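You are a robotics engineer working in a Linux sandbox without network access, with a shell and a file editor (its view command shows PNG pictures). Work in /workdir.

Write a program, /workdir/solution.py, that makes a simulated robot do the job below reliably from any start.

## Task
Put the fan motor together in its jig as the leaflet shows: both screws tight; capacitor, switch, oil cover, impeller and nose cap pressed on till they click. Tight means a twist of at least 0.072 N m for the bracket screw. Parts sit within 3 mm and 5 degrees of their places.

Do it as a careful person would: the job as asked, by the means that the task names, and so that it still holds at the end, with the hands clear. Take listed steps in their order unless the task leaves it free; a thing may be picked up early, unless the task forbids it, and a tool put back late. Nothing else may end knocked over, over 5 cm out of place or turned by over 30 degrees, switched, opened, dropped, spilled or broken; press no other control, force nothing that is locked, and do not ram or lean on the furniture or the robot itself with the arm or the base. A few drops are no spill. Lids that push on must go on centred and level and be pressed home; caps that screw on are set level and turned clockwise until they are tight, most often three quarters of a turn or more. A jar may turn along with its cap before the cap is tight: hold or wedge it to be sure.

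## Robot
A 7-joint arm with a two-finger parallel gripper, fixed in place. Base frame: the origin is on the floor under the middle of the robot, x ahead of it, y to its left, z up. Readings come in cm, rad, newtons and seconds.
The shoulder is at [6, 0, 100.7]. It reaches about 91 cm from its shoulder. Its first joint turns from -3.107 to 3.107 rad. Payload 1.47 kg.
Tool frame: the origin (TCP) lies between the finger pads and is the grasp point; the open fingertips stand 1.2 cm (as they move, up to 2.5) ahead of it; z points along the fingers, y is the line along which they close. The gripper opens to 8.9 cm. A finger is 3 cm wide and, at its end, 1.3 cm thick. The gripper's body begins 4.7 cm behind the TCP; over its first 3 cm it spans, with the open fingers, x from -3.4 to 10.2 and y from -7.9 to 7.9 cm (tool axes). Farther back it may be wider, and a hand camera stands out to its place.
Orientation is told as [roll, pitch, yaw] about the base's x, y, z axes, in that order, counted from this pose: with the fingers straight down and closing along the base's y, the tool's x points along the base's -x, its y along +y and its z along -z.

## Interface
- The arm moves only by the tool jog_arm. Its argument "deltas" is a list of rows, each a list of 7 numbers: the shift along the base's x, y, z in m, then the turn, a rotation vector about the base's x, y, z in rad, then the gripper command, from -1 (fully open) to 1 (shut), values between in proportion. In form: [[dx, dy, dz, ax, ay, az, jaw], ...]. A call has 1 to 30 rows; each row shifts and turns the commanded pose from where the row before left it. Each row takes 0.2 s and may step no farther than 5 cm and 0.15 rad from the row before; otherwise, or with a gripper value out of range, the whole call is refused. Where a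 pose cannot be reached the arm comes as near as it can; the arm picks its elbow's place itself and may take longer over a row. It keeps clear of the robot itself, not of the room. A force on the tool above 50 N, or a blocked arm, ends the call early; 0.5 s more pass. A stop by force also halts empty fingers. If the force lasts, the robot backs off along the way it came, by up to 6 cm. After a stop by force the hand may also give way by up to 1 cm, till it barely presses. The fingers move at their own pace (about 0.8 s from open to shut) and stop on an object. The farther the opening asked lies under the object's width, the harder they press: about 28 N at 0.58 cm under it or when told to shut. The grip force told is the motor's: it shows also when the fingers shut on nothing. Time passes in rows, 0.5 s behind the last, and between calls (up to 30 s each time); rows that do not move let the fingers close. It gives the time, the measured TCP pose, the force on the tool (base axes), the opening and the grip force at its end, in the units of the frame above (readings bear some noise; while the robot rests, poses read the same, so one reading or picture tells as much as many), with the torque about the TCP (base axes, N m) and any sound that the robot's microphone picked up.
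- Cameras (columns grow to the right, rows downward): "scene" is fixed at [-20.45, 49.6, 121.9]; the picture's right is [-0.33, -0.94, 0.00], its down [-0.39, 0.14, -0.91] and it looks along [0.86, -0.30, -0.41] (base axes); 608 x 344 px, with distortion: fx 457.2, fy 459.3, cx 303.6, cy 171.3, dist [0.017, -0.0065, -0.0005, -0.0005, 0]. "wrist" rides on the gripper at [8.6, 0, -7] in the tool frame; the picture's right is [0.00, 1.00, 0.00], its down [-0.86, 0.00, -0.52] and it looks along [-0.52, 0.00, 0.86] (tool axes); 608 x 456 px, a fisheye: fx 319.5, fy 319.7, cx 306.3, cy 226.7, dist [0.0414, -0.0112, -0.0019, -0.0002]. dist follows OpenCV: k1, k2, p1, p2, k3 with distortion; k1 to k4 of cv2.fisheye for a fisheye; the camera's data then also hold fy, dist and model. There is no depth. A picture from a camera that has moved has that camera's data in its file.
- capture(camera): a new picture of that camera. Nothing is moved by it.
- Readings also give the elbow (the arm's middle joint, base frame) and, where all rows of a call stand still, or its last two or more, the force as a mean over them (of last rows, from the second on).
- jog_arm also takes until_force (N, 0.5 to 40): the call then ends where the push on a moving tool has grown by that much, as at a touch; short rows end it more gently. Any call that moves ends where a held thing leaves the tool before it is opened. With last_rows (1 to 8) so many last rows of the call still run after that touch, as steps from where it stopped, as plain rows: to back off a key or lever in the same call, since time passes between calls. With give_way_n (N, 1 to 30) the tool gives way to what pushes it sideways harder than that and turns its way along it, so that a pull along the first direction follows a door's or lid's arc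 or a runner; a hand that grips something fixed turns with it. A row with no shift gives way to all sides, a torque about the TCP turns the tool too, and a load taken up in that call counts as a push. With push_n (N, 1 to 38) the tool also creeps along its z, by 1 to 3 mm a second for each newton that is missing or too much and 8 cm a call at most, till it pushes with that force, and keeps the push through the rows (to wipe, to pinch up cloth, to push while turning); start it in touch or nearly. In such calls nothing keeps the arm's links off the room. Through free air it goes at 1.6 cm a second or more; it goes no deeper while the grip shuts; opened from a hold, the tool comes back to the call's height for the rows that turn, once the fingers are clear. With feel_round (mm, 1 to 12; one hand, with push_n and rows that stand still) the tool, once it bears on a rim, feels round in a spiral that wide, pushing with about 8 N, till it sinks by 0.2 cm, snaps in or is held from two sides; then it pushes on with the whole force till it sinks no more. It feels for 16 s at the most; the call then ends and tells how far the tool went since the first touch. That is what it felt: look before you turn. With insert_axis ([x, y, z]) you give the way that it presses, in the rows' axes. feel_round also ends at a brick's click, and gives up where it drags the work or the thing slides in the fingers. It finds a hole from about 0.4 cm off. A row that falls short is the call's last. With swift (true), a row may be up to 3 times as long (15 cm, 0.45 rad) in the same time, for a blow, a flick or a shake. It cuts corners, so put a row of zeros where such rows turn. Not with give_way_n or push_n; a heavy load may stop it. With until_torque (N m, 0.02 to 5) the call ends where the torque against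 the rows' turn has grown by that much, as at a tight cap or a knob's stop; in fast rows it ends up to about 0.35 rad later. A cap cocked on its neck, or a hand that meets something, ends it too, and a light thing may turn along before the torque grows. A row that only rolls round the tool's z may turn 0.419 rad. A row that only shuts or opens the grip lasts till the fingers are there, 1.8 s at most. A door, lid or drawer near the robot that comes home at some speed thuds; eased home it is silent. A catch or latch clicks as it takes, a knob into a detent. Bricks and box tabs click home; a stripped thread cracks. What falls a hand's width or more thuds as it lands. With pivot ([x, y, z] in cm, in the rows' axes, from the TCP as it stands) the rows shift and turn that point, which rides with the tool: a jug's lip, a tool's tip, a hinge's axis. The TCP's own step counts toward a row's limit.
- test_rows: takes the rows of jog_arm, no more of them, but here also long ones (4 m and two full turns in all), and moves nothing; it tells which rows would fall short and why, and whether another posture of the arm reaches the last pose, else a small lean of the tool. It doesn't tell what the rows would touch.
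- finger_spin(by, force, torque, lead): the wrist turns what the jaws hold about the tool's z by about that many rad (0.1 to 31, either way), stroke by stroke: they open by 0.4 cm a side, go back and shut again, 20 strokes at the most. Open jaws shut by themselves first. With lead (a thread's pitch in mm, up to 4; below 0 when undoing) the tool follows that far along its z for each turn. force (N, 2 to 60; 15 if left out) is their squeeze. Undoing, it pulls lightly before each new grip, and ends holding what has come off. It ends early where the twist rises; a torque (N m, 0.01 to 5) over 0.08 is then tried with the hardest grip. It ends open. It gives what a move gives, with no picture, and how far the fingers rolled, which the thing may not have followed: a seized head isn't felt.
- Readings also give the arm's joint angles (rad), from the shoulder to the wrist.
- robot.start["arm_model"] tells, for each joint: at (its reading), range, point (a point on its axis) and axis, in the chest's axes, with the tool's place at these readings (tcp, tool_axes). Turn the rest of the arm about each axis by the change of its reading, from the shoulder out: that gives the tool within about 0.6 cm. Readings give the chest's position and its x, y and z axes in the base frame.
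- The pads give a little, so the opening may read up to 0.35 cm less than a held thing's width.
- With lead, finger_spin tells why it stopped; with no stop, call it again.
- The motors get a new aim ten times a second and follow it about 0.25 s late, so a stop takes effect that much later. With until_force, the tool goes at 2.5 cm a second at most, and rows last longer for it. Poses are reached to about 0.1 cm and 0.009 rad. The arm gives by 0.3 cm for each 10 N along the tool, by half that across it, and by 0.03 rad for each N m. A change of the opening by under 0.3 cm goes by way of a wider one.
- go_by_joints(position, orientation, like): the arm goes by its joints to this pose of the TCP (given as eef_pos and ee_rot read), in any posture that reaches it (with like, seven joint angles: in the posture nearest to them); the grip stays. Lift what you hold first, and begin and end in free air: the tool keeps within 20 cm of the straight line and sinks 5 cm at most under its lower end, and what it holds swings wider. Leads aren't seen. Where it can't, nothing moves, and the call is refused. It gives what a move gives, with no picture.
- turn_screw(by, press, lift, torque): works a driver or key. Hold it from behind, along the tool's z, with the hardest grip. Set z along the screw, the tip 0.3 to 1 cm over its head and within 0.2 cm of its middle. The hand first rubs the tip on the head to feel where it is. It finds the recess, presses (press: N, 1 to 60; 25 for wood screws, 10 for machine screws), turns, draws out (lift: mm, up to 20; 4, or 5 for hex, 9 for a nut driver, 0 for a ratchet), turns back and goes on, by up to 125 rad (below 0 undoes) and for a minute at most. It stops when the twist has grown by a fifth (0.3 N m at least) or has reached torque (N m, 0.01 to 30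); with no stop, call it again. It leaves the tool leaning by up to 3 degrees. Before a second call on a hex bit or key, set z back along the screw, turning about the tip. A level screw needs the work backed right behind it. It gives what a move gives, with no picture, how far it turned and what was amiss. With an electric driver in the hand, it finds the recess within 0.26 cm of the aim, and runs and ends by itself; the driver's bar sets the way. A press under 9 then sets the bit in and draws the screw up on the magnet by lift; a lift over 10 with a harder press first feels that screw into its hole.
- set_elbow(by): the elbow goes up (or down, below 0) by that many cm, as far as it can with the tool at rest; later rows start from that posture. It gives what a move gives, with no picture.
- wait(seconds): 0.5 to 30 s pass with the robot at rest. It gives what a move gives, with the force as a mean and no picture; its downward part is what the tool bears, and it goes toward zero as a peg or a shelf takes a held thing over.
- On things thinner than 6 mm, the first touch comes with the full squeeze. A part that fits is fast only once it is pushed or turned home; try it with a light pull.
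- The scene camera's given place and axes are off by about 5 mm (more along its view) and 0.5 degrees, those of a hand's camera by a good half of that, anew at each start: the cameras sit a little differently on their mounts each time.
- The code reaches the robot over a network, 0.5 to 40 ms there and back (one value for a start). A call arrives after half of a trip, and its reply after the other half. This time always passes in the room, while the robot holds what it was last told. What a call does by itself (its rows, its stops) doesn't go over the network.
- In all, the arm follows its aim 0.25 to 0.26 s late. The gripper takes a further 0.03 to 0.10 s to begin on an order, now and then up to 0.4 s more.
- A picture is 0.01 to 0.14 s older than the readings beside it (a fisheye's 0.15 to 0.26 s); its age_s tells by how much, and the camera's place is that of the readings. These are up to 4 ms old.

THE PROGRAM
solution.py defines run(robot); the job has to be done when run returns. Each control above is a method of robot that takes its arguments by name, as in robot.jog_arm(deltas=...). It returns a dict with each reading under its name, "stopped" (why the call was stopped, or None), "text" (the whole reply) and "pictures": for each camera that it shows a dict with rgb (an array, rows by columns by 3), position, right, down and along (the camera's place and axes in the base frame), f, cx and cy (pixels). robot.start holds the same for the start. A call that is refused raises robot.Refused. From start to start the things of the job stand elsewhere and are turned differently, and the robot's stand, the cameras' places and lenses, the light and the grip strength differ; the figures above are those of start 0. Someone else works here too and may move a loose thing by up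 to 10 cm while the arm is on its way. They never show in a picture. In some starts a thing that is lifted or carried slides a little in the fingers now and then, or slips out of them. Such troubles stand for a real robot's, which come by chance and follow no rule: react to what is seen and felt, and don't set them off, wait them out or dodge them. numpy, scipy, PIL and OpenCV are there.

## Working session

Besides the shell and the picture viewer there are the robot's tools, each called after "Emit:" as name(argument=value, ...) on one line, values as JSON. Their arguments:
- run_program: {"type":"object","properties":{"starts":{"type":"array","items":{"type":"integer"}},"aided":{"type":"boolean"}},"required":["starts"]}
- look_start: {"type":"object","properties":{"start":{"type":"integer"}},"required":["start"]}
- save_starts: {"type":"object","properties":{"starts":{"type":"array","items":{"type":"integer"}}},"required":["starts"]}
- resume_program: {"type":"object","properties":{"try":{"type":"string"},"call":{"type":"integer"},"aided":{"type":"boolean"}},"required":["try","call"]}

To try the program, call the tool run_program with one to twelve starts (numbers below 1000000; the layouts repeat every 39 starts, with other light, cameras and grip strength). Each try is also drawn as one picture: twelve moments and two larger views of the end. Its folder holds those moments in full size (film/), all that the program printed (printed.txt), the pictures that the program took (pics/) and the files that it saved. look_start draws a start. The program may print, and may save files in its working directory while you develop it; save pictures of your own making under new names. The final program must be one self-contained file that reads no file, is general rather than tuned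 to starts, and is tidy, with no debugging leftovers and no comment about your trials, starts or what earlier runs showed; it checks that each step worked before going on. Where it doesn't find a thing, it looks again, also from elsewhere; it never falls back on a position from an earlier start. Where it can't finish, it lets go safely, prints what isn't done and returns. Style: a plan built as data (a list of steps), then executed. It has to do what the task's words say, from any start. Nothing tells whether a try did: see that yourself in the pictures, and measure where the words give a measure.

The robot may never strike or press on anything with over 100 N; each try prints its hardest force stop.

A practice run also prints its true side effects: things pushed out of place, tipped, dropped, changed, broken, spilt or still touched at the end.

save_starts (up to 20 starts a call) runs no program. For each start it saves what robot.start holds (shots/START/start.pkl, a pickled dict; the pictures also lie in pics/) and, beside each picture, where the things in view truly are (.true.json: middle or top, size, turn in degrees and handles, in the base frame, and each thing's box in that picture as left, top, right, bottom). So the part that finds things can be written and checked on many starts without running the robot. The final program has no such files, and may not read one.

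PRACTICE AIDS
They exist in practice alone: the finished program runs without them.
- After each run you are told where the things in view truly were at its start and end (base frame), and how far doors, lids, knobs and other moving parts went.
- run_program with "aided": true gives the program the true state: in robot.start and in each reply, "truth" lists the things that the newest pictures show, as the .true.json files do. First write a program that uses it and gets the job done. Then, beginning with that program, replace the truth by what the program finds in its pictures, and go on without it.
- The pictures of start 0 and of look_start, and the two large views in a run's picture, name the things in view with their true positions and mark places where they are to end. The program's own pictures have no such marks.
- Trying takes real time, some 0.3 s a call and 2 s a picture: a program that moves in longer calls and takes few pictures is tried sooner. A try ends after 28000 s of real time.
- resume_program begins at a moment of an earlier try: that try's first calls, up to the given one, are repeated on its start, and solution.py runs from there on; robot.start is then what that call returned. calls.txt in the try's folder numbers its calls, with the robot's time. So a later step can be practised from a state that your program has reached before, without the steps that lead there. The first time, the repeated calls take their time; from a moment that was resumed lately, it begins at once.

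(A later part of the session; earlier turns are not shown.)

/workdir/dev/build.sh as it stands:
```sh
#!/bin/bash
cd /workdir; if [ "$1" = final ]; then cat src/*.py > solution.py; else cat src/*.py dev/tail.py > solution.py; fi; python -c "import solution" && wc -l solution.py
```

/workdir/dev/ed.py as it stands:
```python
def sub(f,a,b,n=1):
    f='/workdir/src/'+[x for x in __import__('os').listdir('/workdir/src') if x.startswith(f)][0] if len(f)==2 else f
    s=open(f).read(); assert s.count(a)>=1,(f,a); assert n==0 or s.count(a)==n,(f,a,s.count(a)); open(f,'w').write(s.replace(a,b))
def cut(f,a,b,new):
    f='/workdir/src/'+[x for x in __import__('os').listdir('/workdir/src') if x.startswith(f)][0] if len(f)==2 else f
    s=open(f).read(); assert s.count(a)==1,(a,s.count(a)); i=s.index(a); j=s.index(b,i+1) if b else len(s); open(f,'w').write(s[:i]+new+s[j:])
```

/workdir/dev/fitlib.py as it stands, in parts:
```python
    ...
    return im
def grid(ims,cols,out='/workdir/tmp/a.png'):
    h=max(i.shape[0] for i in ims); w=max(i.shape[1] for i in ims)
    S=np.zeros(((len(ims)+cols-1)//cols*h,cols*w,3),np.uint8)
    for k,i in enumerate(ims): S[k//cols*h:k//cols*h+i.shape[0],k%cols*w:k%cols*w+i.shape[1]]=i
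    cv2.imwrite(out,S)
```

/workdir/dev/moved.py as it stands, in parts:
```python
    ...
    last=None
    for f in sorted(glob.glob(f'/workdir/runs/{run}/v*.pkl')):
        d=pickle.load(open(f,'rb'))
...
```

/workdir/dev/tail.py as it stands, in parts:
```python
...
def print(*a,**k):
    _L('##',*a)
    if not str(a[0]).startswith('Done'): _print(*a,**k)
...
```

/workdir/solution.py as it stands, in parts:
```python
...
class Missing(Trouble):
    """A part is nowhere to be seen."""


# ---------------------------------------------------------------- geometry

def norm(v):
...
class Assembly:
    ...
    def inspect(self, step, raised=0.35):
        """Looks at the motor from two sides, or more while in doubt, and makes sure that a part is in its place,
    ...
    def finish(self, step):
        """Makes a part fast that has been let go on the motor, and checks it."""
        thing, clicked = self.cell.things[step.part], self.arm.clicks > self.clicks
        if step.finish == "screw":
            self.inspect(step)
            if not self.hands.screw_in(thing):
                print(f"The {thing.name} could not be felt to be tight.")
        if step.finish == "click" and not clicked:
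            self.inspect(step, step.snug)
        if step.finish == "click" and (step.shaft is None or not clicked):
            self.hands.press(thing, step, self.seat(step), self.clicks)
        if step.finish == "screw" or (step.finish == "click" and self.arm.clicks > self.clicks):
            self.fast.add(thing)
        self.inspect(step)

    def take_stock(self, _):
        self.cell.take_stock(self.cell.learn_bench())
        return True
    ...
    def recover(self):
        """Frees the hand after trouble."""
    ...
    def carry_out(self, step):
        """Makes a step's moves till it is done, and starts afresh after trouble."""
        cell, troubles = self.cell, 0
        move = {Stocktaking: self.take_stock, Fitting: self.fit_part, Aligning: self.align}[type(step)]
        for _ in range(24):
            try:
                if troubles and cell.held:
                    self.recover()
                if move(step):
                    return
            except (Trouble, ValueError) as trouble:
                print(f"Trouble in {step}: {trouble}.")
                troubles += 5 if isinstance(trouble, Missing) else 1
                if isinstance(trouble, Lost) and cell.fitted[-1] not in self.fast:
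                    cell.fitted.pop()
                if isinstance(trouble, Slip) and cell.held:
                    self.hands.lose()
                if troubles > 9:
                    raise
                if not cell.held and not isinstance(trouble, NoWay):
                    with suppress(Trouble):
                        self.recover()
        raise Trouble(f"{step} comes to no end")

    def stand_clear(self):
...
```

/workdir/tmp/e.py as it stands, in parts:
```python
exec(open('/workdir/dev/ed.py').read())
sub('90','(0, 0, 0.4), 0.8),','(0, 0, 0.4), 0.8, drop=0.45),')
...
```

Emit:
run_program(starts=[100,211,322,433,544])

```text
start 100: the program ran to its end; ended at 1631 s after 989 calls; force stops 1, the hardest at 50 N; side effects: none; picture: runs/055_start100/film.png
truly, at the start (base frame, cm): motor foot bracket middle [25.7, 40.9, 76.8], turned 24.0 degrees; plain bush middle [55.0, 13.0, 74.8], turned -23.0 degrees; wound stator middle [37.2, 48.9, 75.8], turned 136.0 degrees; rotor middle [35.2, 35.4, 79.3], turned 70.0 degrees; shaft spacer middle [56.0, 29.7, 74.5], turned -33.0 degrees; motor top bracket middle [44.3, 55.5, 74.6], turned 130.0 degrees; flanged bush middle [51.5, 8.5, 74.8], turned -158.0 degrees; run capacitor middle [36.1, 19.5, 74.7], turned 137.0 degrees; bracket screw middle [44.9, 16.3, 75.0], turned 161.0 degrees; bracket screw middle [45.8, 18.7, 75.0], turned -129.0 degrees; speed switch middle [53.9, 24.9, 75.7], turned -46.0 degrees; oil cover middle [55.9, 5.5, 74.6], turned 114.0 degrees; fan impeller middle [50.4, 43.1, 75.1], turned -44.0 degrees; nose cap middle [48.8, 13.0, 75.0], turned 128.0 degrees; green cross screwdriver middle [64.7, 27.5, 75.5], turned -47.0 degrees; leaflet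 middle [66.4, 52.2, 87.3], turned -45.0 degrees
truly, at the end (base frame, cm): motor foot bracket middle [41.9, 27.7, 78.0], turned -45.0 degrees; wound stator middle [41.8, 27.6, 78.3], turned -45.0 degrees; motor top bracket middle [41.8, 27.6, 80.9], turned 134.0 degrees; run capacitor middle [38.6, 24.4, 77.4], turned 135.0 degrees; bracket screw middle [39.0, 30.4, 81.0], turned 143.0 degrees; speed switch middle [45.1, 30.9, 77.3], turned -45.0 degrees; oil cover middle [41.8, 27.6, 82.3], turned 52.0 degrees; fan impeller middle [42.3, 27.0, 84.1], turned -46.0 degrees; nose cap middle [41.8, 27.6, 86.3], turned 142.0 degrees; green cross screwdriver middle [64.7, 27.5, 75.5], turned -47.0 degrees; protection card middle [25.7, 59.2, 76.3], turned -45.0 degrees; leaflet middle [66.4, 52.2, 87.3], turned -45.0 degrees; yellow link bar middle [15.2, 55.5, 74.8], turned -45.0 degrees; blade fuse middle [29.6, 63.1, 76.1], turned -45.0 degrees; blue link bar middle [8.8, 52.0, 74.8], turned -45.0 degrees
Done: finding the parts.
Done: fitting the foot bracket.
Done: fitting the switch.
Done: fitting the capacitor.
Done: fitting the plain bush.
Done: fitting the stator.
Done: fitting the rotor.
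Done: fitting the spacer.
Done: fitting the top bracket.
Trouble in fitting the first screw: stopped in row 10: the force on the tool passed its limit at 50 N (the readings are from after the stop); the commanded pose is now the measured one.
Done: fitting the first screw.
Done: fitting the second screw.
Done: fitting the flanged bush.
Done: fitting the oil cover.
Done: fitting the impeller.
Done: fitting the nose cap.
Done: aligning the impeller.

start 211: the program ran to its end; ended at 1572 s after 966 calls; force stops 0; side effects: none; picture: runs/055_start211/film.png
truly, at the start (base frame, cm): motor foot bracket middle [28.6, 44.4, 76.8], turned 147.0 degrees; plain bush middle [53.9, 16.3, 74.8], turned -51.0 degrees; wound stator middle [49.8, 52.0, 75.8], turned -39.0 degrees; rotor middle [76.7, 28.0, 75.6], turned -54.0 degrees; shaft spacer middle [63.9, 6.6, 74.5], turned -7.0 degrees; motor top bracket middle [38.7, 36.1, 74.6], turned 44.0 degrees; flanged bush middle [62.8, 14.6, 74.8], turned -27.0 degrees; run capacitor middle [77.4, 21.3, 74.7], turned 132.0 degrees; bracket screw middle [45.4, 17.8, 75.0], turned -149.0 degrees; speed switch middle [38.7, 32.0, 75.1], turned 42.0 degrees; oil cover middle [57.1, 20.8, 74.6], turned 48.0 degrees; fan impeller middle [56.7, 40.3, 75.1], turned -46.0 degrees; nose cap middle [57.8, 8.5, 75.0], turned 165.0 degrees
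truly, at the end (base frame, cm): motor foot bracket middle [48.9, 27.6, 78.0], turned -45.0 degrees; wound stator middle [48.9, 27.4, 78.3], turned -45.0 degrees; motor top bracket middle [48.8, 27.5, 80.9], turned -44.0 degrees; run capacitor middle [45.7, 24.3, 77.4], turned 135.0 degrees; bracket screw middle [46.0, 30.3, 81.0], turned 162.0 degrees; speed switch middle [52.1, 30.7, 77.3], turned 135.0 degrees; oil cover middle [48.9, 27.5, 82.2], turned 95.0 degrees; fan impeller middle [49.4, 26.9, 84.1], turned -43.0 degrees; nose cap middle [48.8, 27.5, 86.3], turned -176.0 degrees; green cross screwdriver middle [75.1, 30.6, 75.5], turned -41.0 degrees; protection card middle [32.8, 59.2, 76.3], turned -45.0 degrees; leaflet middle [72.9, 52.9, 87.3], turned -45.0 degrees; yellow link bar middle [22.3, 55.5, 74.8], turned -45.0 degrees; blade fuse middle [36.6, 63.1, 76.1], turned -45.0 degrees; blue link bar middle [15.9, 52.0, 74.8], turned -45.0 degrees
Done: finding the parts.
Done: fitting the foot bracket.
Done: fitting the switch.
Done: fitting the capacitor.
Done: fitting the plain bush.
Done: fitting the stator.
Done: fitting the rotor.
Done: fitting the spacer.
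Done: fitting the top bracket.
Done: fitting the first screw.
Done: fitting the second screw.
Done: fitting the flanged bush.
Done: fitting the oil cover.
Done: fitting the impeller.
Done: fitting the nose cap.
Done: aligning the impeller.

start 322: the program ran to its end; ended at 1426 s after 875 calls; force stops 0; side effects: none; picture: runs/055_start322/film.png
truly, at the start (base frame, cm): motor foot bracket middle [8.8, 40.6, 76.8], turned -173.0 degrees; plain bush middle [40.2, 39.3, 74.8], turned -66.0 degrees; wound stator middle [15.8, 53.9, 75.8], turned 5.0 degrees; rotor middle [57.2, 54.0, 79.3], turned 46.0 degrees; shaft spacer middle [46.5, 57.6, 74.5], turned -4.0 degrees; motor top bracket middle [9.6, 66.3, 74.6], turned 2.0 degrees; flanged bush middle [58.0, 43.2, 74.8], turned -29.0 degrees; run capacitor middle [20.3, 48.2, 74.7], turned -92.0 degrees; bracket screw middle [17.8, 59.9, 75.0], turned 153.0 degrees; speed switch middle [38.7, 50.3, 74.7], turned -67.0 degrees; oil cover middle [57.3, 36.6, 74.6], turned -22.0 degrees; fan impeller middle [28.3, 60.5, 75.1], turned 0.0 degrees; nose cap middle [49.5, 38.3, 75.0], turned -160.0 degrees; protection card middle [-3.7, 55.0, 76.3], turned 0.0 degrees; blade fuse middle [-3.7, 60.5, 76.1], turned 0.0 degrees; lithium cell middle [-11.5, 54.7, 77.6], turned 0.0 degrees
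truly, at the end (base frame, cm): motor foot bracket middle [30.1, 44.2, 78.0], turned 0.0 degrees; wound stator middle [30.1, 44.1, 78.3], turned 0.0 degrees; motor top bracket middle [30.1, 44.2, 80.9], turned -180.0 degrees; run capacitor middle [30.0, 39.6, 77.4], turned 180.0 degrees; bracket screw middle [26.1, 44.1, 81.0], turned 94.0 degrees; speed switch middle [30.2, 48.7, 77.3], turned 180.0 degrees; oil cover middle [30.1, 44.2, 82.2], turned -137.0 degrees; fan impeller middle [30.9, 44.2, 84.1], turned 0.0 degrees; nose cap middle [30.2, 44.2, 86.3], turned -145.0 degrees; green cross screwdriver middle [46.1, 64.2, 75.5], turned -9.0 degrees; protection card middle [-3.7, 55.0, 76.3], turned 0.0 degrees; yellow link bar middle [-8.5, 45.0, 74.8], turned 0.0 degrees; leaflet middle [29.4, 79.6, 87.3], turned 1.0 degrees; blade fuse middle [-3.7, 60.5, 76.1], turned 0.0 degrees; blue link bar middle [-10.5, 38.0, 74.8], turned 0.0 degrees
Done: finding the parts.
Done: fitting the foot bracket.
Done: fitting the switch.
Done: fitting the capacitor.
Done: fitting the plain bush.
Done: fitting the stator.
Done: fitting the rotor.
Done: fitting the spacer.
Done: fitting the top bracket.
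Done: fitting the first screw.
Done: fitting the second screw.
Done: fitting the flanged bush.
Done: fitting the oil cover.
Done: fitting the impeller.
Done: fitting the nose cap.
Done: aligning the impeller.

start 433: the program ran to its end; ended at 1817 s after 1155 calls; force stops 0; side effects: none; picture: runs/055_start433/film.png
truly, at the start (base frame, cm): motor foot bracket middle [26.3, 35.8, 76.8], turned -97.0 degrees; plain bush middle [59.8, 8.8, 74.8], turned -91.0 degrees; wound stator middle [35.6, 45.5, 75.8], turned -59.0 degrees; rotor middle [70.0, 27.3, 75.8], turned -57.0 degrees; shaft spacer middle [55.2, 10.0, 74.5], turned 72.0 degrees; motor top bracket middle [43.7, 51.5, 74.6], turned 168.0 degrees; flanged bush middle [71.3, 16.9, 74.8], turned -150.0 degrees; run capacitor middle [63.6, 13.7, 74.7], turned 37.0 degrees; bracket screw middle [41.1, 24.0, 76.2], turned 79.0 degrees; bracket screw middle [49.3, 30.9, 75.0], turned 48.0 degrees; speed switch middle [53.4, 15.3, 74.7], turned -43.0 degrees; oil cover middle [47.5, 19.8, 74.6], turned -67.0 degrees; fan impeller middle [52.2, 41.1, 75.1], turned -49.0 degrees; nose cap middle [48.4, 11.5, 75.0], turned 1.0 degrees; protection card middle [25.7, 59.2, 76.3], turned -45.0 degrees; blade fuse middle [29.6, 63.1, 76.1], turned -45.0 degrees
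truly, at the end (base frame, cm): motor foot bracket middle [41.8, 27.7, 78.0], turned -45.0 degrees; wound stator middle [41.8, 27.6, 78.3], turned 135.0 degrees; motor top bracket middle [41.8, 27.7, 80.9], turned 135.0 degrees; run capacitor middle [38.6, 24.4, 77.4], turned -45.0 degrees; bracket screw middle [38.9, 30.5, 81.0], turned 145.0 degrees; oil cover middle [41.9, 27.7, 82.2], turned 30.0 degrees; fan impeller middle [42.4, 27.1, 84.1], turned -46.0 degrees; nose cap middle [41.9, 27.7, 86.3], turned 31.0 degrees; green cross screwdriver middle [67.6, 28.9, 75.5], turned -45.0 degrees; protection card middle [25.7, 59.2, 76.3], turned -45.0 degrees; leaflet middle [68.5, 50.0, 87.3], turned -45.0 degrees; yellow link bar middle [15.2, 55.5, 74.8], turned -45.0 degrees; blade fuse middle [29.6, 63.1, 76.1], turned -45.0 degrees; blue link bar middle [8.8, 52.0, 74.8], turned -45.0 degrees
Done: finding the parts.
Done: fitting the foot bracket.
Done: fitting the switch.
Done: fitting the capacitor.
Done: fitting the plain bush.
Done: fitting the stator.
Trouble in fitting the rotor: the rotor does not go in.
Done: fitting the rotor.
Done: fitting the spacer.
Done: fitting the top bracket.
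Done: fitting the first screw.
Done: fitting the second screw.
Done: fitting the flanged bush.
Done: fitting the oil cover.
Done: fitting the impeller.
Done: fitting the nose cap.
Done: aligning the impeller.

start 544: the program ran to its end; ended at 1437 s after 874 calls; force stops 0; side effects: none; picture: runs/055_start544/film.png
truly, at the start (base frame, cm): motor foot bracket middle [33.5, 45.4, 76.8], turned -52.0 degrees; plain bush middle [64.1, 13.6, 74.8], turned -180.0 degrees; wound stator middle [44.7, 50.9, 75.8], turned -46.0 degrees; rotor middle [58.5, 33.3, 79.3], turned -158.0 degrees; shaft spacer middle [63.6, 39.1, 74.5], turned -117.0 degrees; motor top bracket middle [38.0, 59.7, 74.6], turned -136.0 degrees; flanged bush middle [38.5, 36.9, 74.8], turned 14.0 degrees; run capacitor middle [65.8, 26.9, 75.3], turned -45.0 degrees; bracket screw middle [51.3, 26.3, 75.0], turned 107.0 degrees; speed switch middle [60.6, 19.8, 74.7], turned 43.0 degrees; oil cover middle [58.3, 22.7, 74.6], turned 52.0 degrees; fan impeller middle [59.3, 47.5, 75.1], turned -45.0 degrees; nose cap middle [49.0, 24.0, 75.0], turned -45.0 degrees; blue link bar middle [15.9, 59.0, 74.8], turned -45.0 degrees; yellow link bar middle [22.3, 62.6, 74.8], turned -45.0 degrees; protection card middle [32.8, 66.3, 76.3], turned -45.0 degrees
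truly, at the end (base frame, cm): motor foot bracket middle [48.9, 34.8, 78.0], turned -45.0 degrees; wound stator middle [48.8, 34.7, 78.3], turned 135.0 degrees; shaft spacer middle [48.8, 34.6, 80.1], turned -131.0 degrees; motor top bracket middle [48.9, 34.6, 80.9], turned 135.0 degrees; run capacitor middle [45.7, 31.5, 77.4], turned -45.0 degrees; bracket screw middle [46.0, 37.5, 81.0], turned -115.0 degrees; fan impeller middle [49.4, 34.0, 84.1], turned -45.0 degrees; nose cap middle [48.8, 34.6, 86.3], turned 112.0 degrees; green cross screwdriver middle [73.2, 35.7, 75.5], turned -45.0 degrees; protection card middle [32.8, 66.3, 76.3], turned -45.0 degrees; leaflet middle [73.5, 59.3, 87.3], turned -45.0 degrees; yellow link bar middle [22.3, 62.6, 74.8], turned -45.0 degrees; blade fuse middle [36.6, 70.1, 76.1], turned -45.0 degrees; blue link bar middle [15.9, 59.0, 74.8], turned -45.0 degrees
Done: finding the parts.
Done: fitting the foot bracket.
Done: fitting the switch.
Done: fitting the capacitor.
Done: fitting the plain bush.
Done: fitting the stator.
Done: fitting the rotor.
Done: fitting the spacer.
Done: fitting the top bracket.
Done: fitting the first screw.
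Done: fitting the second screw.
Done: fitting the flanged bush.
Done: fitting the oil cover.
Done: fitting the impeller.
Done: fitting the nose cap.
Done: aligning the impeller.
```

View /workdir/runs/055_start100/film.png

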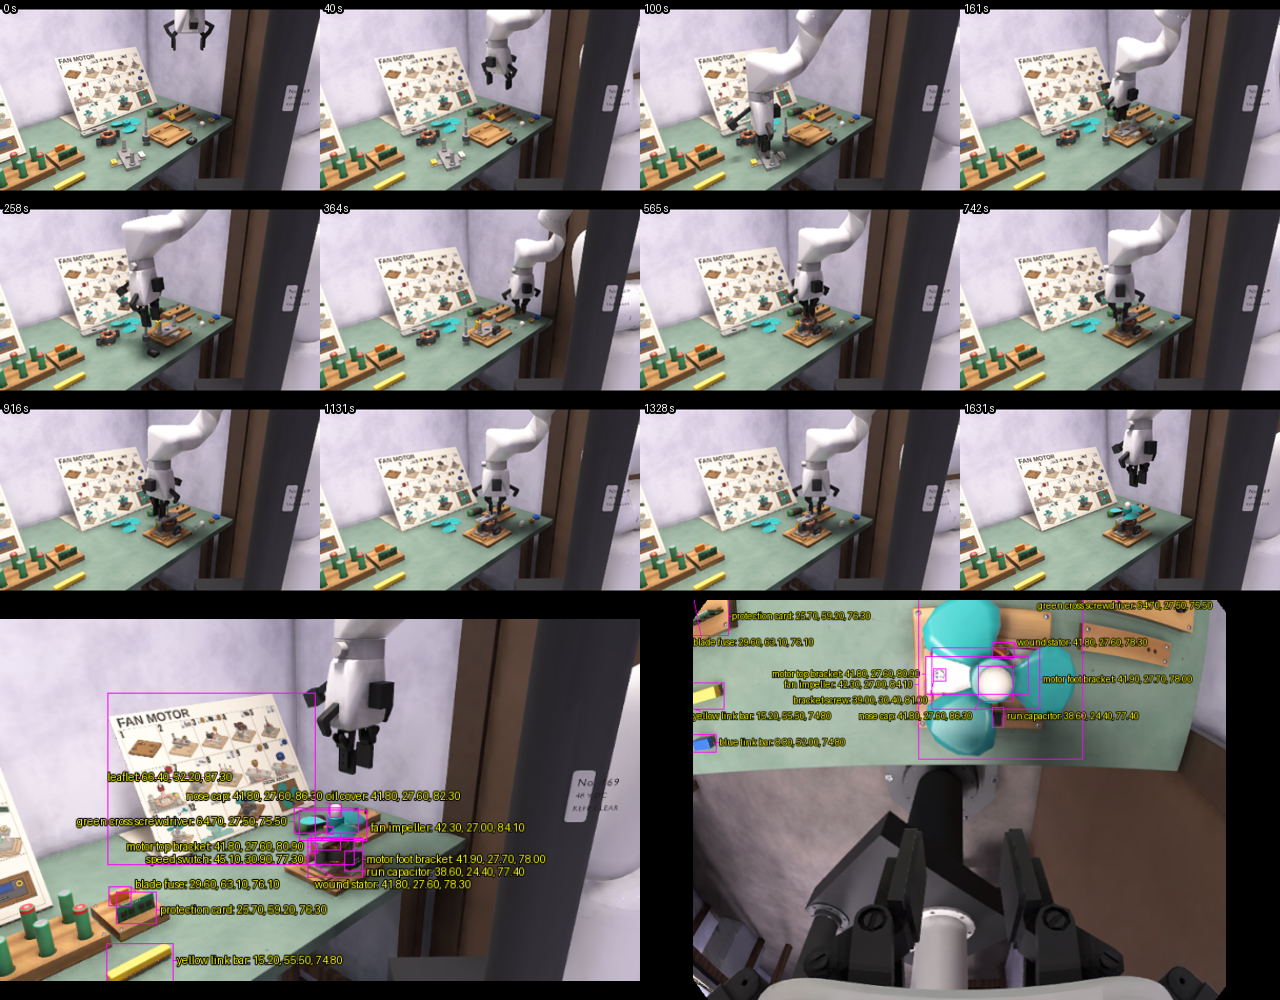

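```bash
cd /workdir; ls runs/055_start100 ; ls runs/055_start100/pics | wc -l; ls runs/055_start100/pics | tail -4; grep -v "jog_arm$\|capture$\|wait$\|go_by_joints$" runs/055_start100/calls.txt | head; cat runs/055_start100/pics/$(ls runs/055_start100/pics | tail -2 | head -1) | head -c 900
```

```text
calls.txt
film
film.png
pics
printed.txt
solution.py
292
984_wrist.json
984_wrist.png
988_wrist.json
988_wrist.png
{"position": [47.04, 32.85, 99.67], "right": [0.7039, -0.7103, 0.0022], "down": [-0.6511, -0.644, 0.4017], "along": [-0.2839, -0.2841, -0.9158], "f": 319.5, "cx": 306.3, "cy": 226.7, "fy": 319.7, "dist": [0.0414, -0.0112, -0.0019, -0.0002], "model": "fisheye", "age_s": 0.175}
```

```bash
cd /workdir && python - <<'E'
L=[l.split() for l in open('runs/055_start100/calls.txt') if l[0].isdigit()]
t=[float(l[1]) for l in L]
s=''
for i,l in enumerate(L):
    if 700<t[i]<1010: s+='%s%s:%.1f '%(l[0] if i%10==0 or l[3]=='capture' else '',{'jog_arm':'j','capture':'C','wait':'w','go_by_joints':'G'}[l[3]],t[i]-t[i-1])
print(s)
E
```

```text
j:1.6 j:0.8 j:0.7 j:0.7 j:1.6 j:1.0 451j:1.0 j:1.7 j:1.4 G:1.0 w:1.0 456C:0.0 G:3.1 w:1.1 459C:0.0 j:1.8 461G:3.4 j:1.9 j:0.7 j:0.8 j:0.7 j:0.7 j:1.4 j:3.3 j:0.7 j:0.9 471j:1.8 j:8.5 j:9.1 j:8.9 j:9.0 j:0.7 j:0.7 j:0.8 j:1.1 j:1.3 481j:1.0 j:0.7 j:1.7 j:0.8 j:0.9 j:1.3 j:3.5 j:0.8 j:0.9 j:1.7 491j:0.8 j:0.7 j:0.7 j:9.3 j:8.7 j:8.7 j:0.7 j:0.7 j:0.7 j:0.8 501j:0.7 j:1.1 j:1.4 j:1.3 j:0.7 j:1.9 j:0.8 j:0.8 j:0.8 j:0.9 511j:1.3 j:3.3 j:0.8 j:0.9 j:1.7 j:0.8 j:0.7 j:0.7 j:3.2 w:1.6 521j:0.9 j:1.3 G:1.6 w:1.0 525C:0.0 G:3.0 w:1.0 528C:0.0 j:1.8 j:0.9 531G:3.0 j:1.1 j:0.7 j:0.8 j:0.7 j:0.7 j:1.4 j:2.4 j:0.7 j:0.9 541j:1.8 j:0.7 j:0.7 j:0.7 j:8.8 j:8.7 j:8.8 j:8.8 j:0.7 j:0.7 551j:1.2 j:1.7 j:0.9 j:0.8 j:1.7 j:0.7 j:0.8 j:0.7 j:0.9 j:1.3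 561j:3.4 j:0.7 j:0.9 j:1.8 j:0.7 j:0.7 j:0.7 j:8.5 j:8.1 j:9.1 571j:0.8 j:0.7 j:0.7 j:0.8 j:1.1 j:1.0 j:1.0 j:0.7 j:1.1 j:1.0 581j:0.9 j:3.5 j:0.7 j:0.7 j:0.8 j:0.7 j:1.1 j:1.3 j:3.0 j:0.8 591j:0.9 j:1.7 j:0.8 j:0.7 j:0.7 j:9.0 j:9.1 j:0.7 j:0.7 j:0.8 601j:0.7 j:0.8 j:1.1 j:1.0 j:1.0 j:0.7 j:0.9 j:1.0 j:0.9 
```

```bash
cd /workdir && cat > dev/verify.py <<'E'
# verify.py run... : per run a row: two views after the last screw strokes, then later motor views, last view
import sys,glob,cv2,json,numpy as np
rows=[]
for run in sys.argv[1:]:
    d=glob.glob(f'/workdir/runs/{run}')[0]
    L=[l.split() for l in open(d+'/calls.txt') if l[0].isdigit()]; t=np.array([float(l[1]) for l in L]); n=[int(l[0]) for l in L]
    long=[n[i] for i in range(1,len(L)) if L[i][3]=='jog_arm' and 7.3<t[i]-t[i-1]<10.5 and t[i-1]-t[i-2]>7.3]
    P=sorted((int(f.split('/')[-1].split('_')[0]),f) for f in glob.glob(d+'/pics/*_wrist.png'))
    after=[f for k,f in P if k>long[-1]]
    pick=after[:2]+[after[i] for i in (9,17)]+[after[-4],after[-3]]
    row=[]
    for f in pick:
        im=cv2.imread(f)[20:330,151:461]; im=cv2.resize(im,(250,250),interpolation=cv2.INTER_AREA); cv2.putText(im,run.split('start')[1]+' '+f.split('/')[-1][:-10],(3,14),0,.5,(0,255,255),1); row.append(im)
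    rows.append(np.hstack(row))
cv2.imwrite('/workdir/tmp/a.png',np.vstack(rows))
E
python dev/verify.py 055_start100 055_start211 055_start322 055_start433 055_start544
```

```text
(no output)
```

View /workdir/tmp/a.png

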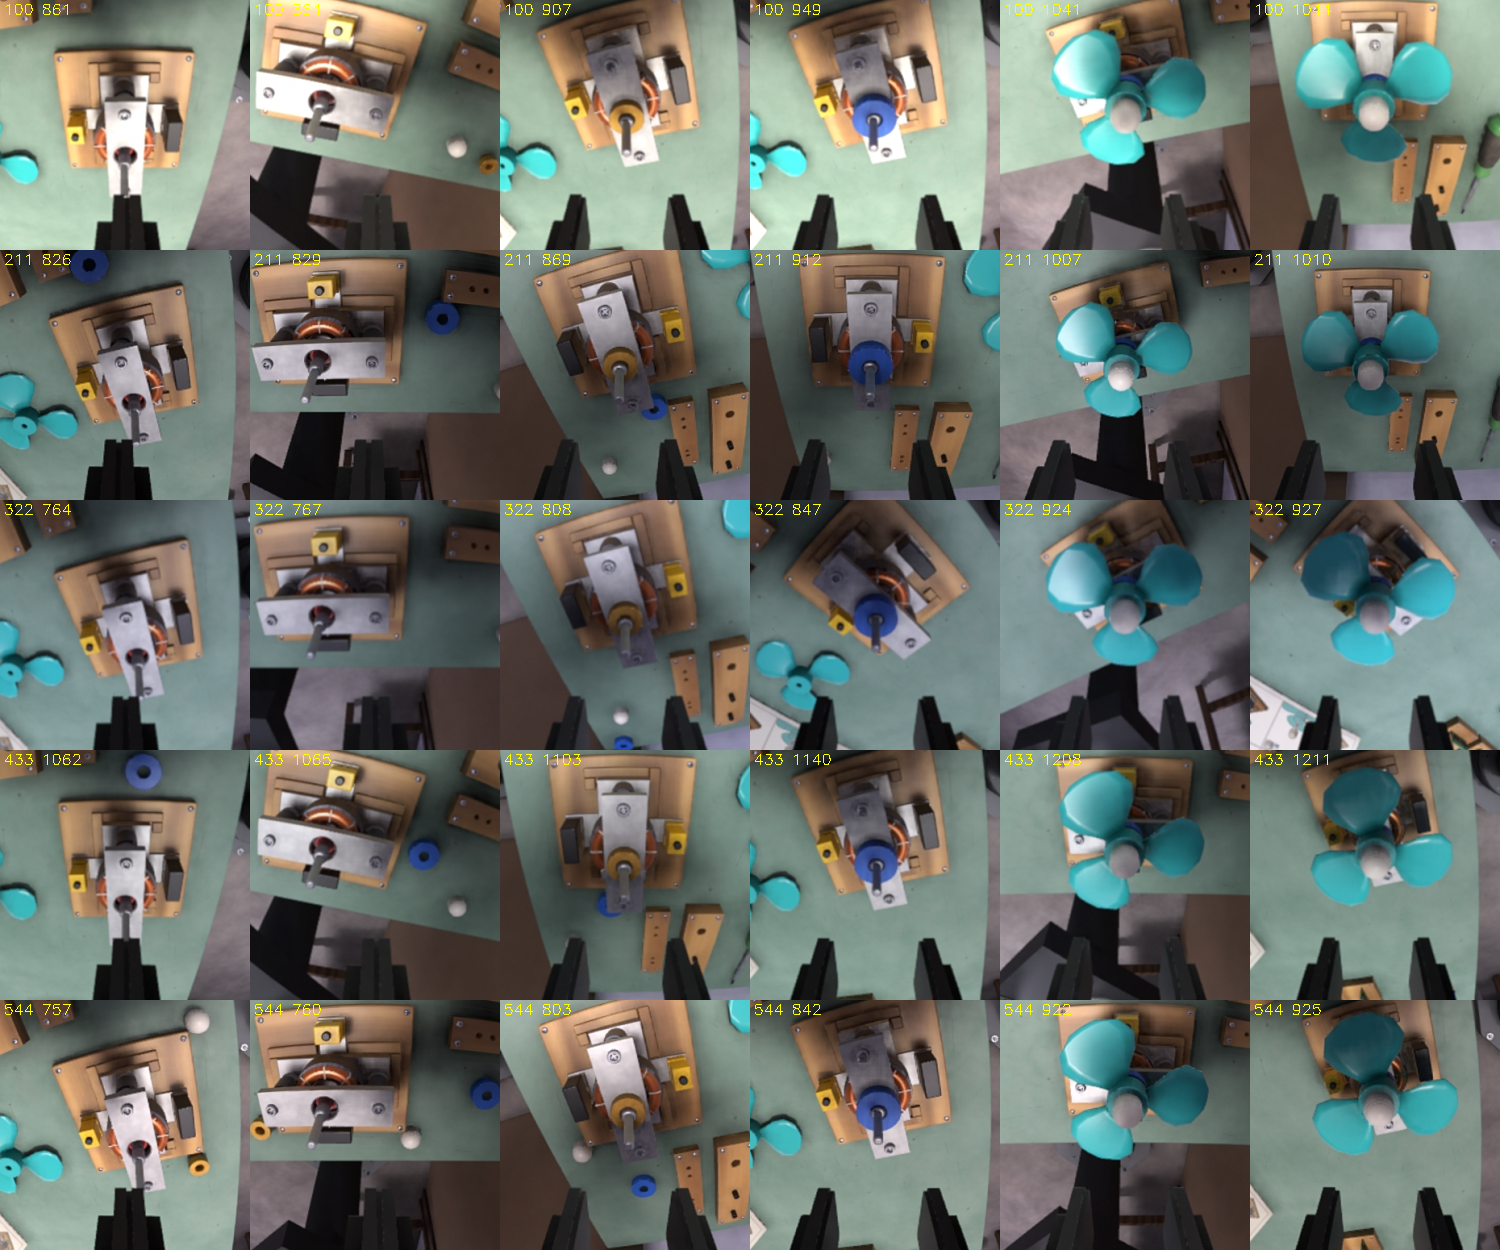

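```bash
cd /workdir && for r in runs/051_start7{2,3,4,5}; do echo $r $(grep -c "heard.*\(snap\|click\)" $r/log.txt); done; python - <<'E'
exec(open('dev/ed.py').read())
sub('80','''            self.fast.add(thing)
        self.inspect(step)
''','''            self.fast.add(thing)
        self.inspect(step)
        if step.finish and thing not in self.fast:
            print(f"The {thing.name} is in its place, but was not heard to click.")
''')
sub('10','''    """A part is nowhere to be seen."""
''','''    """A part is nowhere to be seen."""


FAULTS = Trouble, ValueError, LookupError, cv2.error    # the last three come of pictures that make no sense
''')
sub('80','except (Trouble, ValueError) as trouble:','except FAULTS as trouble:')
sub('90','except (Trouble, ValueError) as trouble:','except FAULTS as trouble:')
sub('80','''            with suppress(Trouble):
                self.recover()
        with suppress(Trouble):
''','''            with suppress(*FAULTS):
                self.recover()
        with suppress(*FAULTS):
''')
E
dev/build.sh final && md5sum solution.py && cp solution.py tmp/final_v2.py && diff tmp/final_v1.py tmp/final_v2.py
```

```text
runs/051_start72 5
runs/051_start73 5
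runs/051_start74 5
runs/051_start75 2
2432 solution.py
0445ea65f4bf5f28cc6ea5dabde32e0f  solution.py
42a43,45
> FAULTS = Trouble, ValueError, LookupError, cv2.error    # the last three come of pictures that make no sense
> 
> 
2314a2318,2319
>         if step.finish and thing not in self.fast:
>             print(f"The {thing.name} is in its place, but was not heard to click.")
2370c2375
<             except (Trouble, ValueError) as trouble:
---
>             except FAULTS as trouble:
2388c2393
<             with suppress(Trouble):
---
>             with suppress(*FAULTS):
2390c2395
<         with suppress(Trouble):
---
>         with suppress(*FAULTS):
2425c2430
<     except (Trouble, ValueError) as trouble:
---
>     except FAULTS as trouble:
```

Emit:
run_program(starts=[655,766,877,988,1099])

```text
start 655: the program ran to its end; ended at 1878 s after 1117 calls; force stops 0; side effects: none; picture: runs/056_start655/film.png
truly, at the start (base frame, cm): motor foot bracket middle [30.5, 50.8, 76.8], turned -2.0 degrees; plain bush middle [34.2, 39.7, 74.8], turned 42.0 degrees; wound stator middle [44.2, 54.3, 75.8], turned -49.0 degrees; rotor middle [61.0, 11.1, 79.3], turned 32.0 degrees; shaft spacer middle [50.7, 22.8, 74.5], turned 22.0 degrees; motor top bracket middle [49.7, 58.6, 74.6], turned -50.0 degrees; flanged bush middle [62.9, 17.4, 74.8], turned -167.0 degrees; run capacitor middle [42.8, 43.3, 74.7], turned 138.0 degrees; bracket screw middle [49.0, 31.9, 76.2], turned -37.0 degrees; bracket screw middle [45.8, 33.1, 76.2], turned 73.0 degrees; speed switch middle [58.7, 32.2, 74.7], turned 20.0 degrees; oil cover middle [76.3, 23.9, 74.6], turned 74.0 degrees; fan impeller middle [60.0, 47.4, 75.1], turned -42.0 degrees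; nose cap middle [55.2, 25.4, 75.0], turned 114.0 degrees; blue link bar middle [15.9, 59.0, 74.8], turned -45.0 degrees; yellow link bar middle [22.3, 62.6, 74.8], turned -45.0 degrees
truly, at the end (base frame, cm): motor foot bracket middle [48.9, 34.6, 78.0], turned -45.0 degrees; wound stator middle [48.9, 34.5, 78.3], turned 135.0 degrees; motor top bracket middle [48.8, 34.5, 80.9], turned -44.0 degrees; run capacitor middle [45.6, 31.4, 77.4], turned 135.0 degrees; bracket screw middle [46.0, 37.4, 81.0], turned 119.0 degrees; speed switch middle [52.2, 37.8, 77.3], turned 135.0 degrees; oil cover middle [48.9, 34.5, 82.2], turned -61.0 degrees; fan impeller middle [49.4, 33.9, 84.1], turned -46.0 degrees; nose cap middle [48.8, 34.5, 86.3], turned -143.0 degrees; green cross screwdriver middle [75.3, 36.6, 75.5], turned -31.0 degrees; protection card middle [32.8, 66.3, 76.3], turned -45.0 degrees; yellow link bar middle [22.3, 62.6, 74.8], turned -45.0 degrees; leaflet middle [73.9, 59.8, 87.3], turned -45.0 degrees; blade fuse middle [36.6, 70.1, 76.1], turned -45.0 degrees; blue link bar middle [15.9, 59.0, 74.8], turned -45.0 degrees
Done: finding the parts.
Done: fitting the foot bracket.
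Done: fitting the switch.
Done: fitting the capacitor.
Done: fitting the plain bush.
Done: fitting the stator.
Done: fitting the rotor.
Done: fitting the spacer.
Done: fitting the top bracket.
Done: fitting the first screw.
Done: fitting the second screw.
Done: fitting the flanged bush.
Done: fitting the oil cover.
Done: fitting the impeller.
Done: fitting the nose cap.
Done: aligning the impeller.

start 766: the program ran to its end; ended at 1885 s after 1065 calls; force stops 0; side effects: none; picture: runs/056_start766/film.png
truly, at the start (base frame, cm): motor foot bracket middle [30.3, 47.2, 76.8], turned 135.0 degrees; plain bush middle [45.1, 45.6, 74.8], turned -57.0 degrees; wound stator middle [39.4, 53.8, 75.8], turned -30.0 degrees; rotor middle [76.2, 23.0, 79.3], turned 173.0 degrees; shaft spacer middle [67.1, 17.5, 74.5], turned 102.0 degrees; motor top bracket middle [49.5, 60.5, 74.6], turned 111.0 degrees; flanged bush middle [62.1, 15.0, 74.8], turned 174.0 degrees; run capacitor middle [34.5, 37.1, 74.7], turned 121.0 degrees; bracket screw middle [70.9, 44.3, 75.0], turned 32.0 degrees; bracket screw middle [54.6, 24.6, 75.0], turned -67.0 degrees; speed switch middle [40.6, 30.0, 74.7], turned -62.0 degrees; oil cover middle [57.1, 20.5, 74.6], turned 162.0 degrees; fan impeller middle [58.2, 48.5, 75.1], turned -42.0 degrees; nose cap middle [55.8, 28.7, 75.0], turned 117.0 degrees
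truly, at the end (base frame, cm): motor foot bracket middle [48.9, 34.8, 78.0], turned -45.0 degrees; wound stator middle [48.9, 34.7, 78.3], turned -45.0 degrees; motor top bracket middle [48.8, 34.7, 80.9], turned 136.0 degrees; run capacitor middle [45.7, 31.5, 77.4], turned 135.0 degrees; bracket screw middle [46.0, 37.5, 81.0], turned -130.0 degrees; speed switch middle [52.1, 37.9, 77.3], turned 135.0 degrees; oil cover middle [48.9, 34.7, 82.2], turned -169.0 degrees; fan impeller middle [49.4, 34.1, 84.1], turned -46.0 degrees; nose cap middle [48.9, 34.7, 86.3], turned -126.0 degrees; green cross screwdriver middle [72.1, 35.2, 75.5], turned -42.0 degrees; protection card middle [32.8, 66.3, 76.3], turned -45.0 degrees; leaflet middle [72.3, 60.2, 87.3], turned -44.0 degrees; yellow link bar middle [22.3, 62.6, 74.8], turned -45.0 degrees; blade fuse middle [36.6, 70.1, 76.1], turned -45.0 degrees; blue link bar middle [15.9, 59.0, 74.8], turned -45.0 degrees
Done: finding the parts.
Done: fitting the foot bracket.
Done: fitting the switch.
Done: fitting the capacitor.
Done: fitting the plain bush.
Done: fitting the stator.
Done: fitting the rotor.
Done: fitting the spacer.
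Done: fitting the top bracket.
The first screw could not be felt to be tight.
Done: fitting the first screw.
The second screw could not be felt to be tight.
Done: fitting the second screw.
Done: fitting the flanged bush.
Done: fitting the oil cover.
Done: fitting the impeller.
Done: fitting the nose cap.
Done: aligning the impeller.

start 877: the program ran to its end; ended at 2024 s after 1190 calls; force stops 1, the hardest at 50 N; side effects: none; picture: runs/056_start877/film.png
truly, at the start (base frame, cm): motor foot bracket middle [33.9, 41.1, 76.8], turned -178.0 degrees; plain bush middle [61.5, 9.8, 74.8], turned -143.0 degrees; wound stator middle [42.6, 51.1, 75.8], turned -46.0 degrees; rotor middle [65.8, 19.9, 79.3], turned 73.0 degrees; shaft spacer middle [55.7, 27.1, 74.5], turned -90.0 degrees; motor top bracket middle [51.4, 60.2, 74.6], turned 139.0 degrees; flanged bush middle [64.1, 39.0, 74.8], turned -94.0 degrees; run capacitor middle [40.0, 30.6, 74.7], turned 170.0 degrees; bracket screw middle [55.2, 20.6, 75.0], turned 145.0 degrees; bracket screw middle [52.3, 42.6, 75.0], turned -149.0 degrees; speed switch middle [57.0, 39.8, 74.7], turned 102.0 degrees; oil cover middle [58.3, 18.4, 74.6], turned 42.0 degrees; fan impeller middle [59.2, 47.5, 75.1], turned -45.0 degrees; nose cap middle [48.4, 24.2, 75.0], turned -68.0 degrees; green cross screwdriver middle [75.8, 36.3, 75.5], turned -45.0 degrees
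truly, at the end (base frame, cm): motor foot bracket middle [48.9, 34.9, 78.0], turned -45.0 degrees; wound stator middle [48.8, 34.8, 78.3], turned 135.0 degrees; motor top bracket middle [48.8, 34.8, 80.9], turned 136.0 degrees; run capacitor middle [45.6, 31.6, 77.4], turned 135.0 degrees; bracket screw middle [46.0, 37.6, 81.0], turned 106.0 degrees; speed switch middle [52.1, 38.0, 77.3], turned 135.0 degrees; oil cover middle [48.8, 34.8, 82.2], turned 72.0 degrees; fan impeller middle [49.4, 34.2, 84.1], turned -45.0 degrees; nose cap middle [48.8, 34.8, 86.3], turned 82.0 degrees; green cross screwdriver middle [75.8, 36.3, 75.5], turned -45.0 degrees; protection card middle [32.8, 66.3, 76.3], turned -45.0 degrees; leaflet middle [74.3, 57.6, 87.3], turned -44.0 degrees; yellow link bar middle [22.3, 62.6, 74.8], turned -45.0 degrees; blade fuse middle [36.6, 70.1, 76.1], turned -45.0 degrees; blue link bar middle [15.9, 59.0, 74.8], turned -45.0 degrees
Done: finding the parts.
Done: fitting the foot bracket.
Done: fitting the switch.
Done: fitting the capacitor.
Done: fitting the plain bush.
Done: fitting the stator.
Done: fitting the rotor.
Done: fitting the spacer.
Done: fitting the top bracket.
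Trouble in fitting the first screw: stopped in row 10: the force on the tool passed its limit at 50 N (the readings are from after the stop); the commanded pose is now the measured one.
The first screw could not be felt to be tight.
Done: fitting the first screw.
The second screw could not be felt to be tight.
Done: fitting the second screw.
Done: fitting the flanged bush.
Done: fitting the oil cover.
Done: fitting the impeller.
Done: fitting the nose cap.
Done: aligning the impeller.

start 988: the program ran to its end; ended at 1634 s after 948 calls; force stops 0; side effects: none; picture: runs/056_start988/film.png
truly, at the start (base frame, cm): motor foot bracket middle [22.6, 59.2, 76.8], turned 158.0 degrees; plain bush middle [30.4, 45.5, 74.8], turned 118.0 degrees; wound stator middle [38.9, 63.1, 75.8], turned -48.0 degrees; rotor middle [31.4, 52.1, 79.3], turned -160.0 degrees; shaft spacer middle [47.9, 33.0, 74.5], turned -21.0 degrees; motor top bracket middle [38.8, 76.3, 74.6], turned -124.0 degrees; flanged bush middle [44.3, 29.7, 74.8], turned -23.0 degrees; run capacitor middle [46.2, 51.1, 74.7], turned -28.0 degrees; bracket screw middle [51.6, 41.8, 75.0], turned 53.0 degrees; speed switch middle [51.3, 22.7, 74.7], turned -32.0 degrees; oil cover middle [59.7, 25.6, 74.6], turned 176.0 degrees; fan impeller middle [51.5, 56.4, 75.1], turned -46.0 degrees; nose cap middle [52.3, 25.8, 75.0], turned -21.0 degrees; blue link bar middle [8.9, 66.1, 74.8], turned -45.0 degrees
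truly, at the end (base frame, cm): motor foot bracket middle [41.9, 41.7, 78.0], turned -46.0 degrees; wound stator middle [41.8, 41.7, 78.3], turned 134.0 degrees; motor top bracket middle [41.9, 41.6, 80.9], turned 135.0 degrees; run capacitor middle [38.6, 38.5, 77.4], turned -46.0 degrees; bracket screw middle [39.0, 44.5, 81.0], turned 69.0 degrees; speed switch middle [45.1, 44.9, 77.3], turned -46.0 degrees; oil cover middle [41.9, 41.6, 82.2], turned -157.0 degrees; fan impeller middle [42.4, 41.0, 84.1], turned -46.0 degrees; nose cap middle [41.8, 41.6, 86.3], turned -7.0 degrees; green cross screwdriver middle [69.5, 44.7, 75.5], turned -44.0 degrees; protection card middle [25.7, 73.3, 76.3], turned -45.0 degrees; leaflet middle [66.4, 66.4, 87.3], turned -45.0 degrees; yellow link bar middle [15.2, 69.6, 74.8], turned -45.0 degrees; blade fuse middle [29.6, 77.2, 76.1], turned -45.0 degrees; blue link bar middle [8.9, 66.1, 74.8], turned -45.0 degrees
Done: finding the parts.
Done: fitting the foot bracket.
Done: fitting the switch.
Done: fitting the capacitor.
Done: fitting the plain bush.
Done: fitting the stator.
Done: fitting the rotor.
Done: fitting the spacer.
Done: fitting the top bracket.
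Done: fitting the first screw.
Done: fitting the second screw.
Done: fitting the flanged bush.
Done: fitting the oil cover.
Done: fitting the impeller.
Done: fitting the nose cap.
Done: aligning the impeller.

start 1099: the program ran to its end; ended at 1870 s after 1220 calls; force stops 0; side effects: none; picture: runs/056_start1099/film.png
truly, at the start (base frame, cm): motor foot bracket middle [17.0, 42.3, 76.8], turned 168.0 degrees; plain bush middle [40.9, 7.7, 74.8], turned -103.0 degrees; wound stator middle [32.6, 46.6, 75.8], turned -42.0 degrees; rotor middle [28.8, 21.8, 79.3], turned -121.0 degrees; shaft spacer middle [62.3, 14.5, 74.5], turned -59.0 degrees; motor top bracket middle [36.3, 54.5, 74.6], turned 120.0 degrees; flanged bush middle [37.5, 11.9, 74.8], turned 10.0 degrees; run capacitor middle [55.8, 12.6, 74.7], turned -95.0 degrees; bracket screw middle [41.9, 13.7, 75.0], turned 162.0 degrees; bracket screw middle [35.1, 11.8, 75.0], turned -103.0 degrees; speed switch middle [47.7, 7.7, 74.7], turned 44.0 degrees; oil cover middle [44.0, 17.7, 74.6], turned -160.0 degrees; fan impeller middle [45.1, 40.4, 75.1], turned -45.0 degrees; nose cap middle [27.6, 34.9, 75.0], turned -117.0 degrees
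truly, at the end (base frame, cm): motor foot bracket middle [34.8, 27.5, 78.0], turned -45.0 degrees; wound stator middle [34.7, 27.4, 78.3], turned 135.0 degrees; motor top bracket middle [34.8, 27.5, 80.9], turned -45.0 degrees; run capacitor middle [31.5, 24.3, 77.4], turned -45.0 degrees; bracket screw middle [31.9, 30.3, 81.0], turned -159.0 degrees; speed switch middle [38.0, 30.7, 77.3], turned 135.0 degrees; oil cover middle [34.7, 27.5, 82.3], turned -76.0 degrees; fan impeller middle [35.3, 26.9, 84.1], turned -45.0 degrees; nose cap middle [34.8, 27.5, 86.3], turned 153.0 degrees; green cross screwdriver middle [58.5, 28.6, 75.5], turned -44.0 degrees; protection card middle [18.6, 59.2, 76.3], turned -45.0 degrees; leaflet middle [58.7, 52.4, 87.3], turned -45.0 degrees; yellow link bar middle [8.1, 55.5, 74.8], turned -45.0 degrees; blade fuse middle [22.5, 63.1, 76.1], turned -45.0 degrees; blue link bar middle [1.8, 52.0, 74.8], turned -45.0 degrees
Done: finding the parts.
Trouble in fitting the foot bracket: the held thing left the tool; the commanded pose is now the measured one.
Trouble in fitting the foot bracket: the foot bracket does not go in.
Done: fitting the foot bracket.
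Done: fitting the switch.
Done: fitting the capacitor.
Done: fitting the plain bush.
Done: fitting the stator.
Done: fitting the rotor.
Done: fitting the spacer.
Done: fitting the top bracket.
Done: fitting the first screw.
Done: fitting the second screw.
Done: fitting the flanged bush.
Trouble in fitting the oil cover: the oil cover has moved.
Done: fitting the oil cover.
Done: fitting the impeller.
Done: fitting the nose cap.
Done: aligning the impeller.
```

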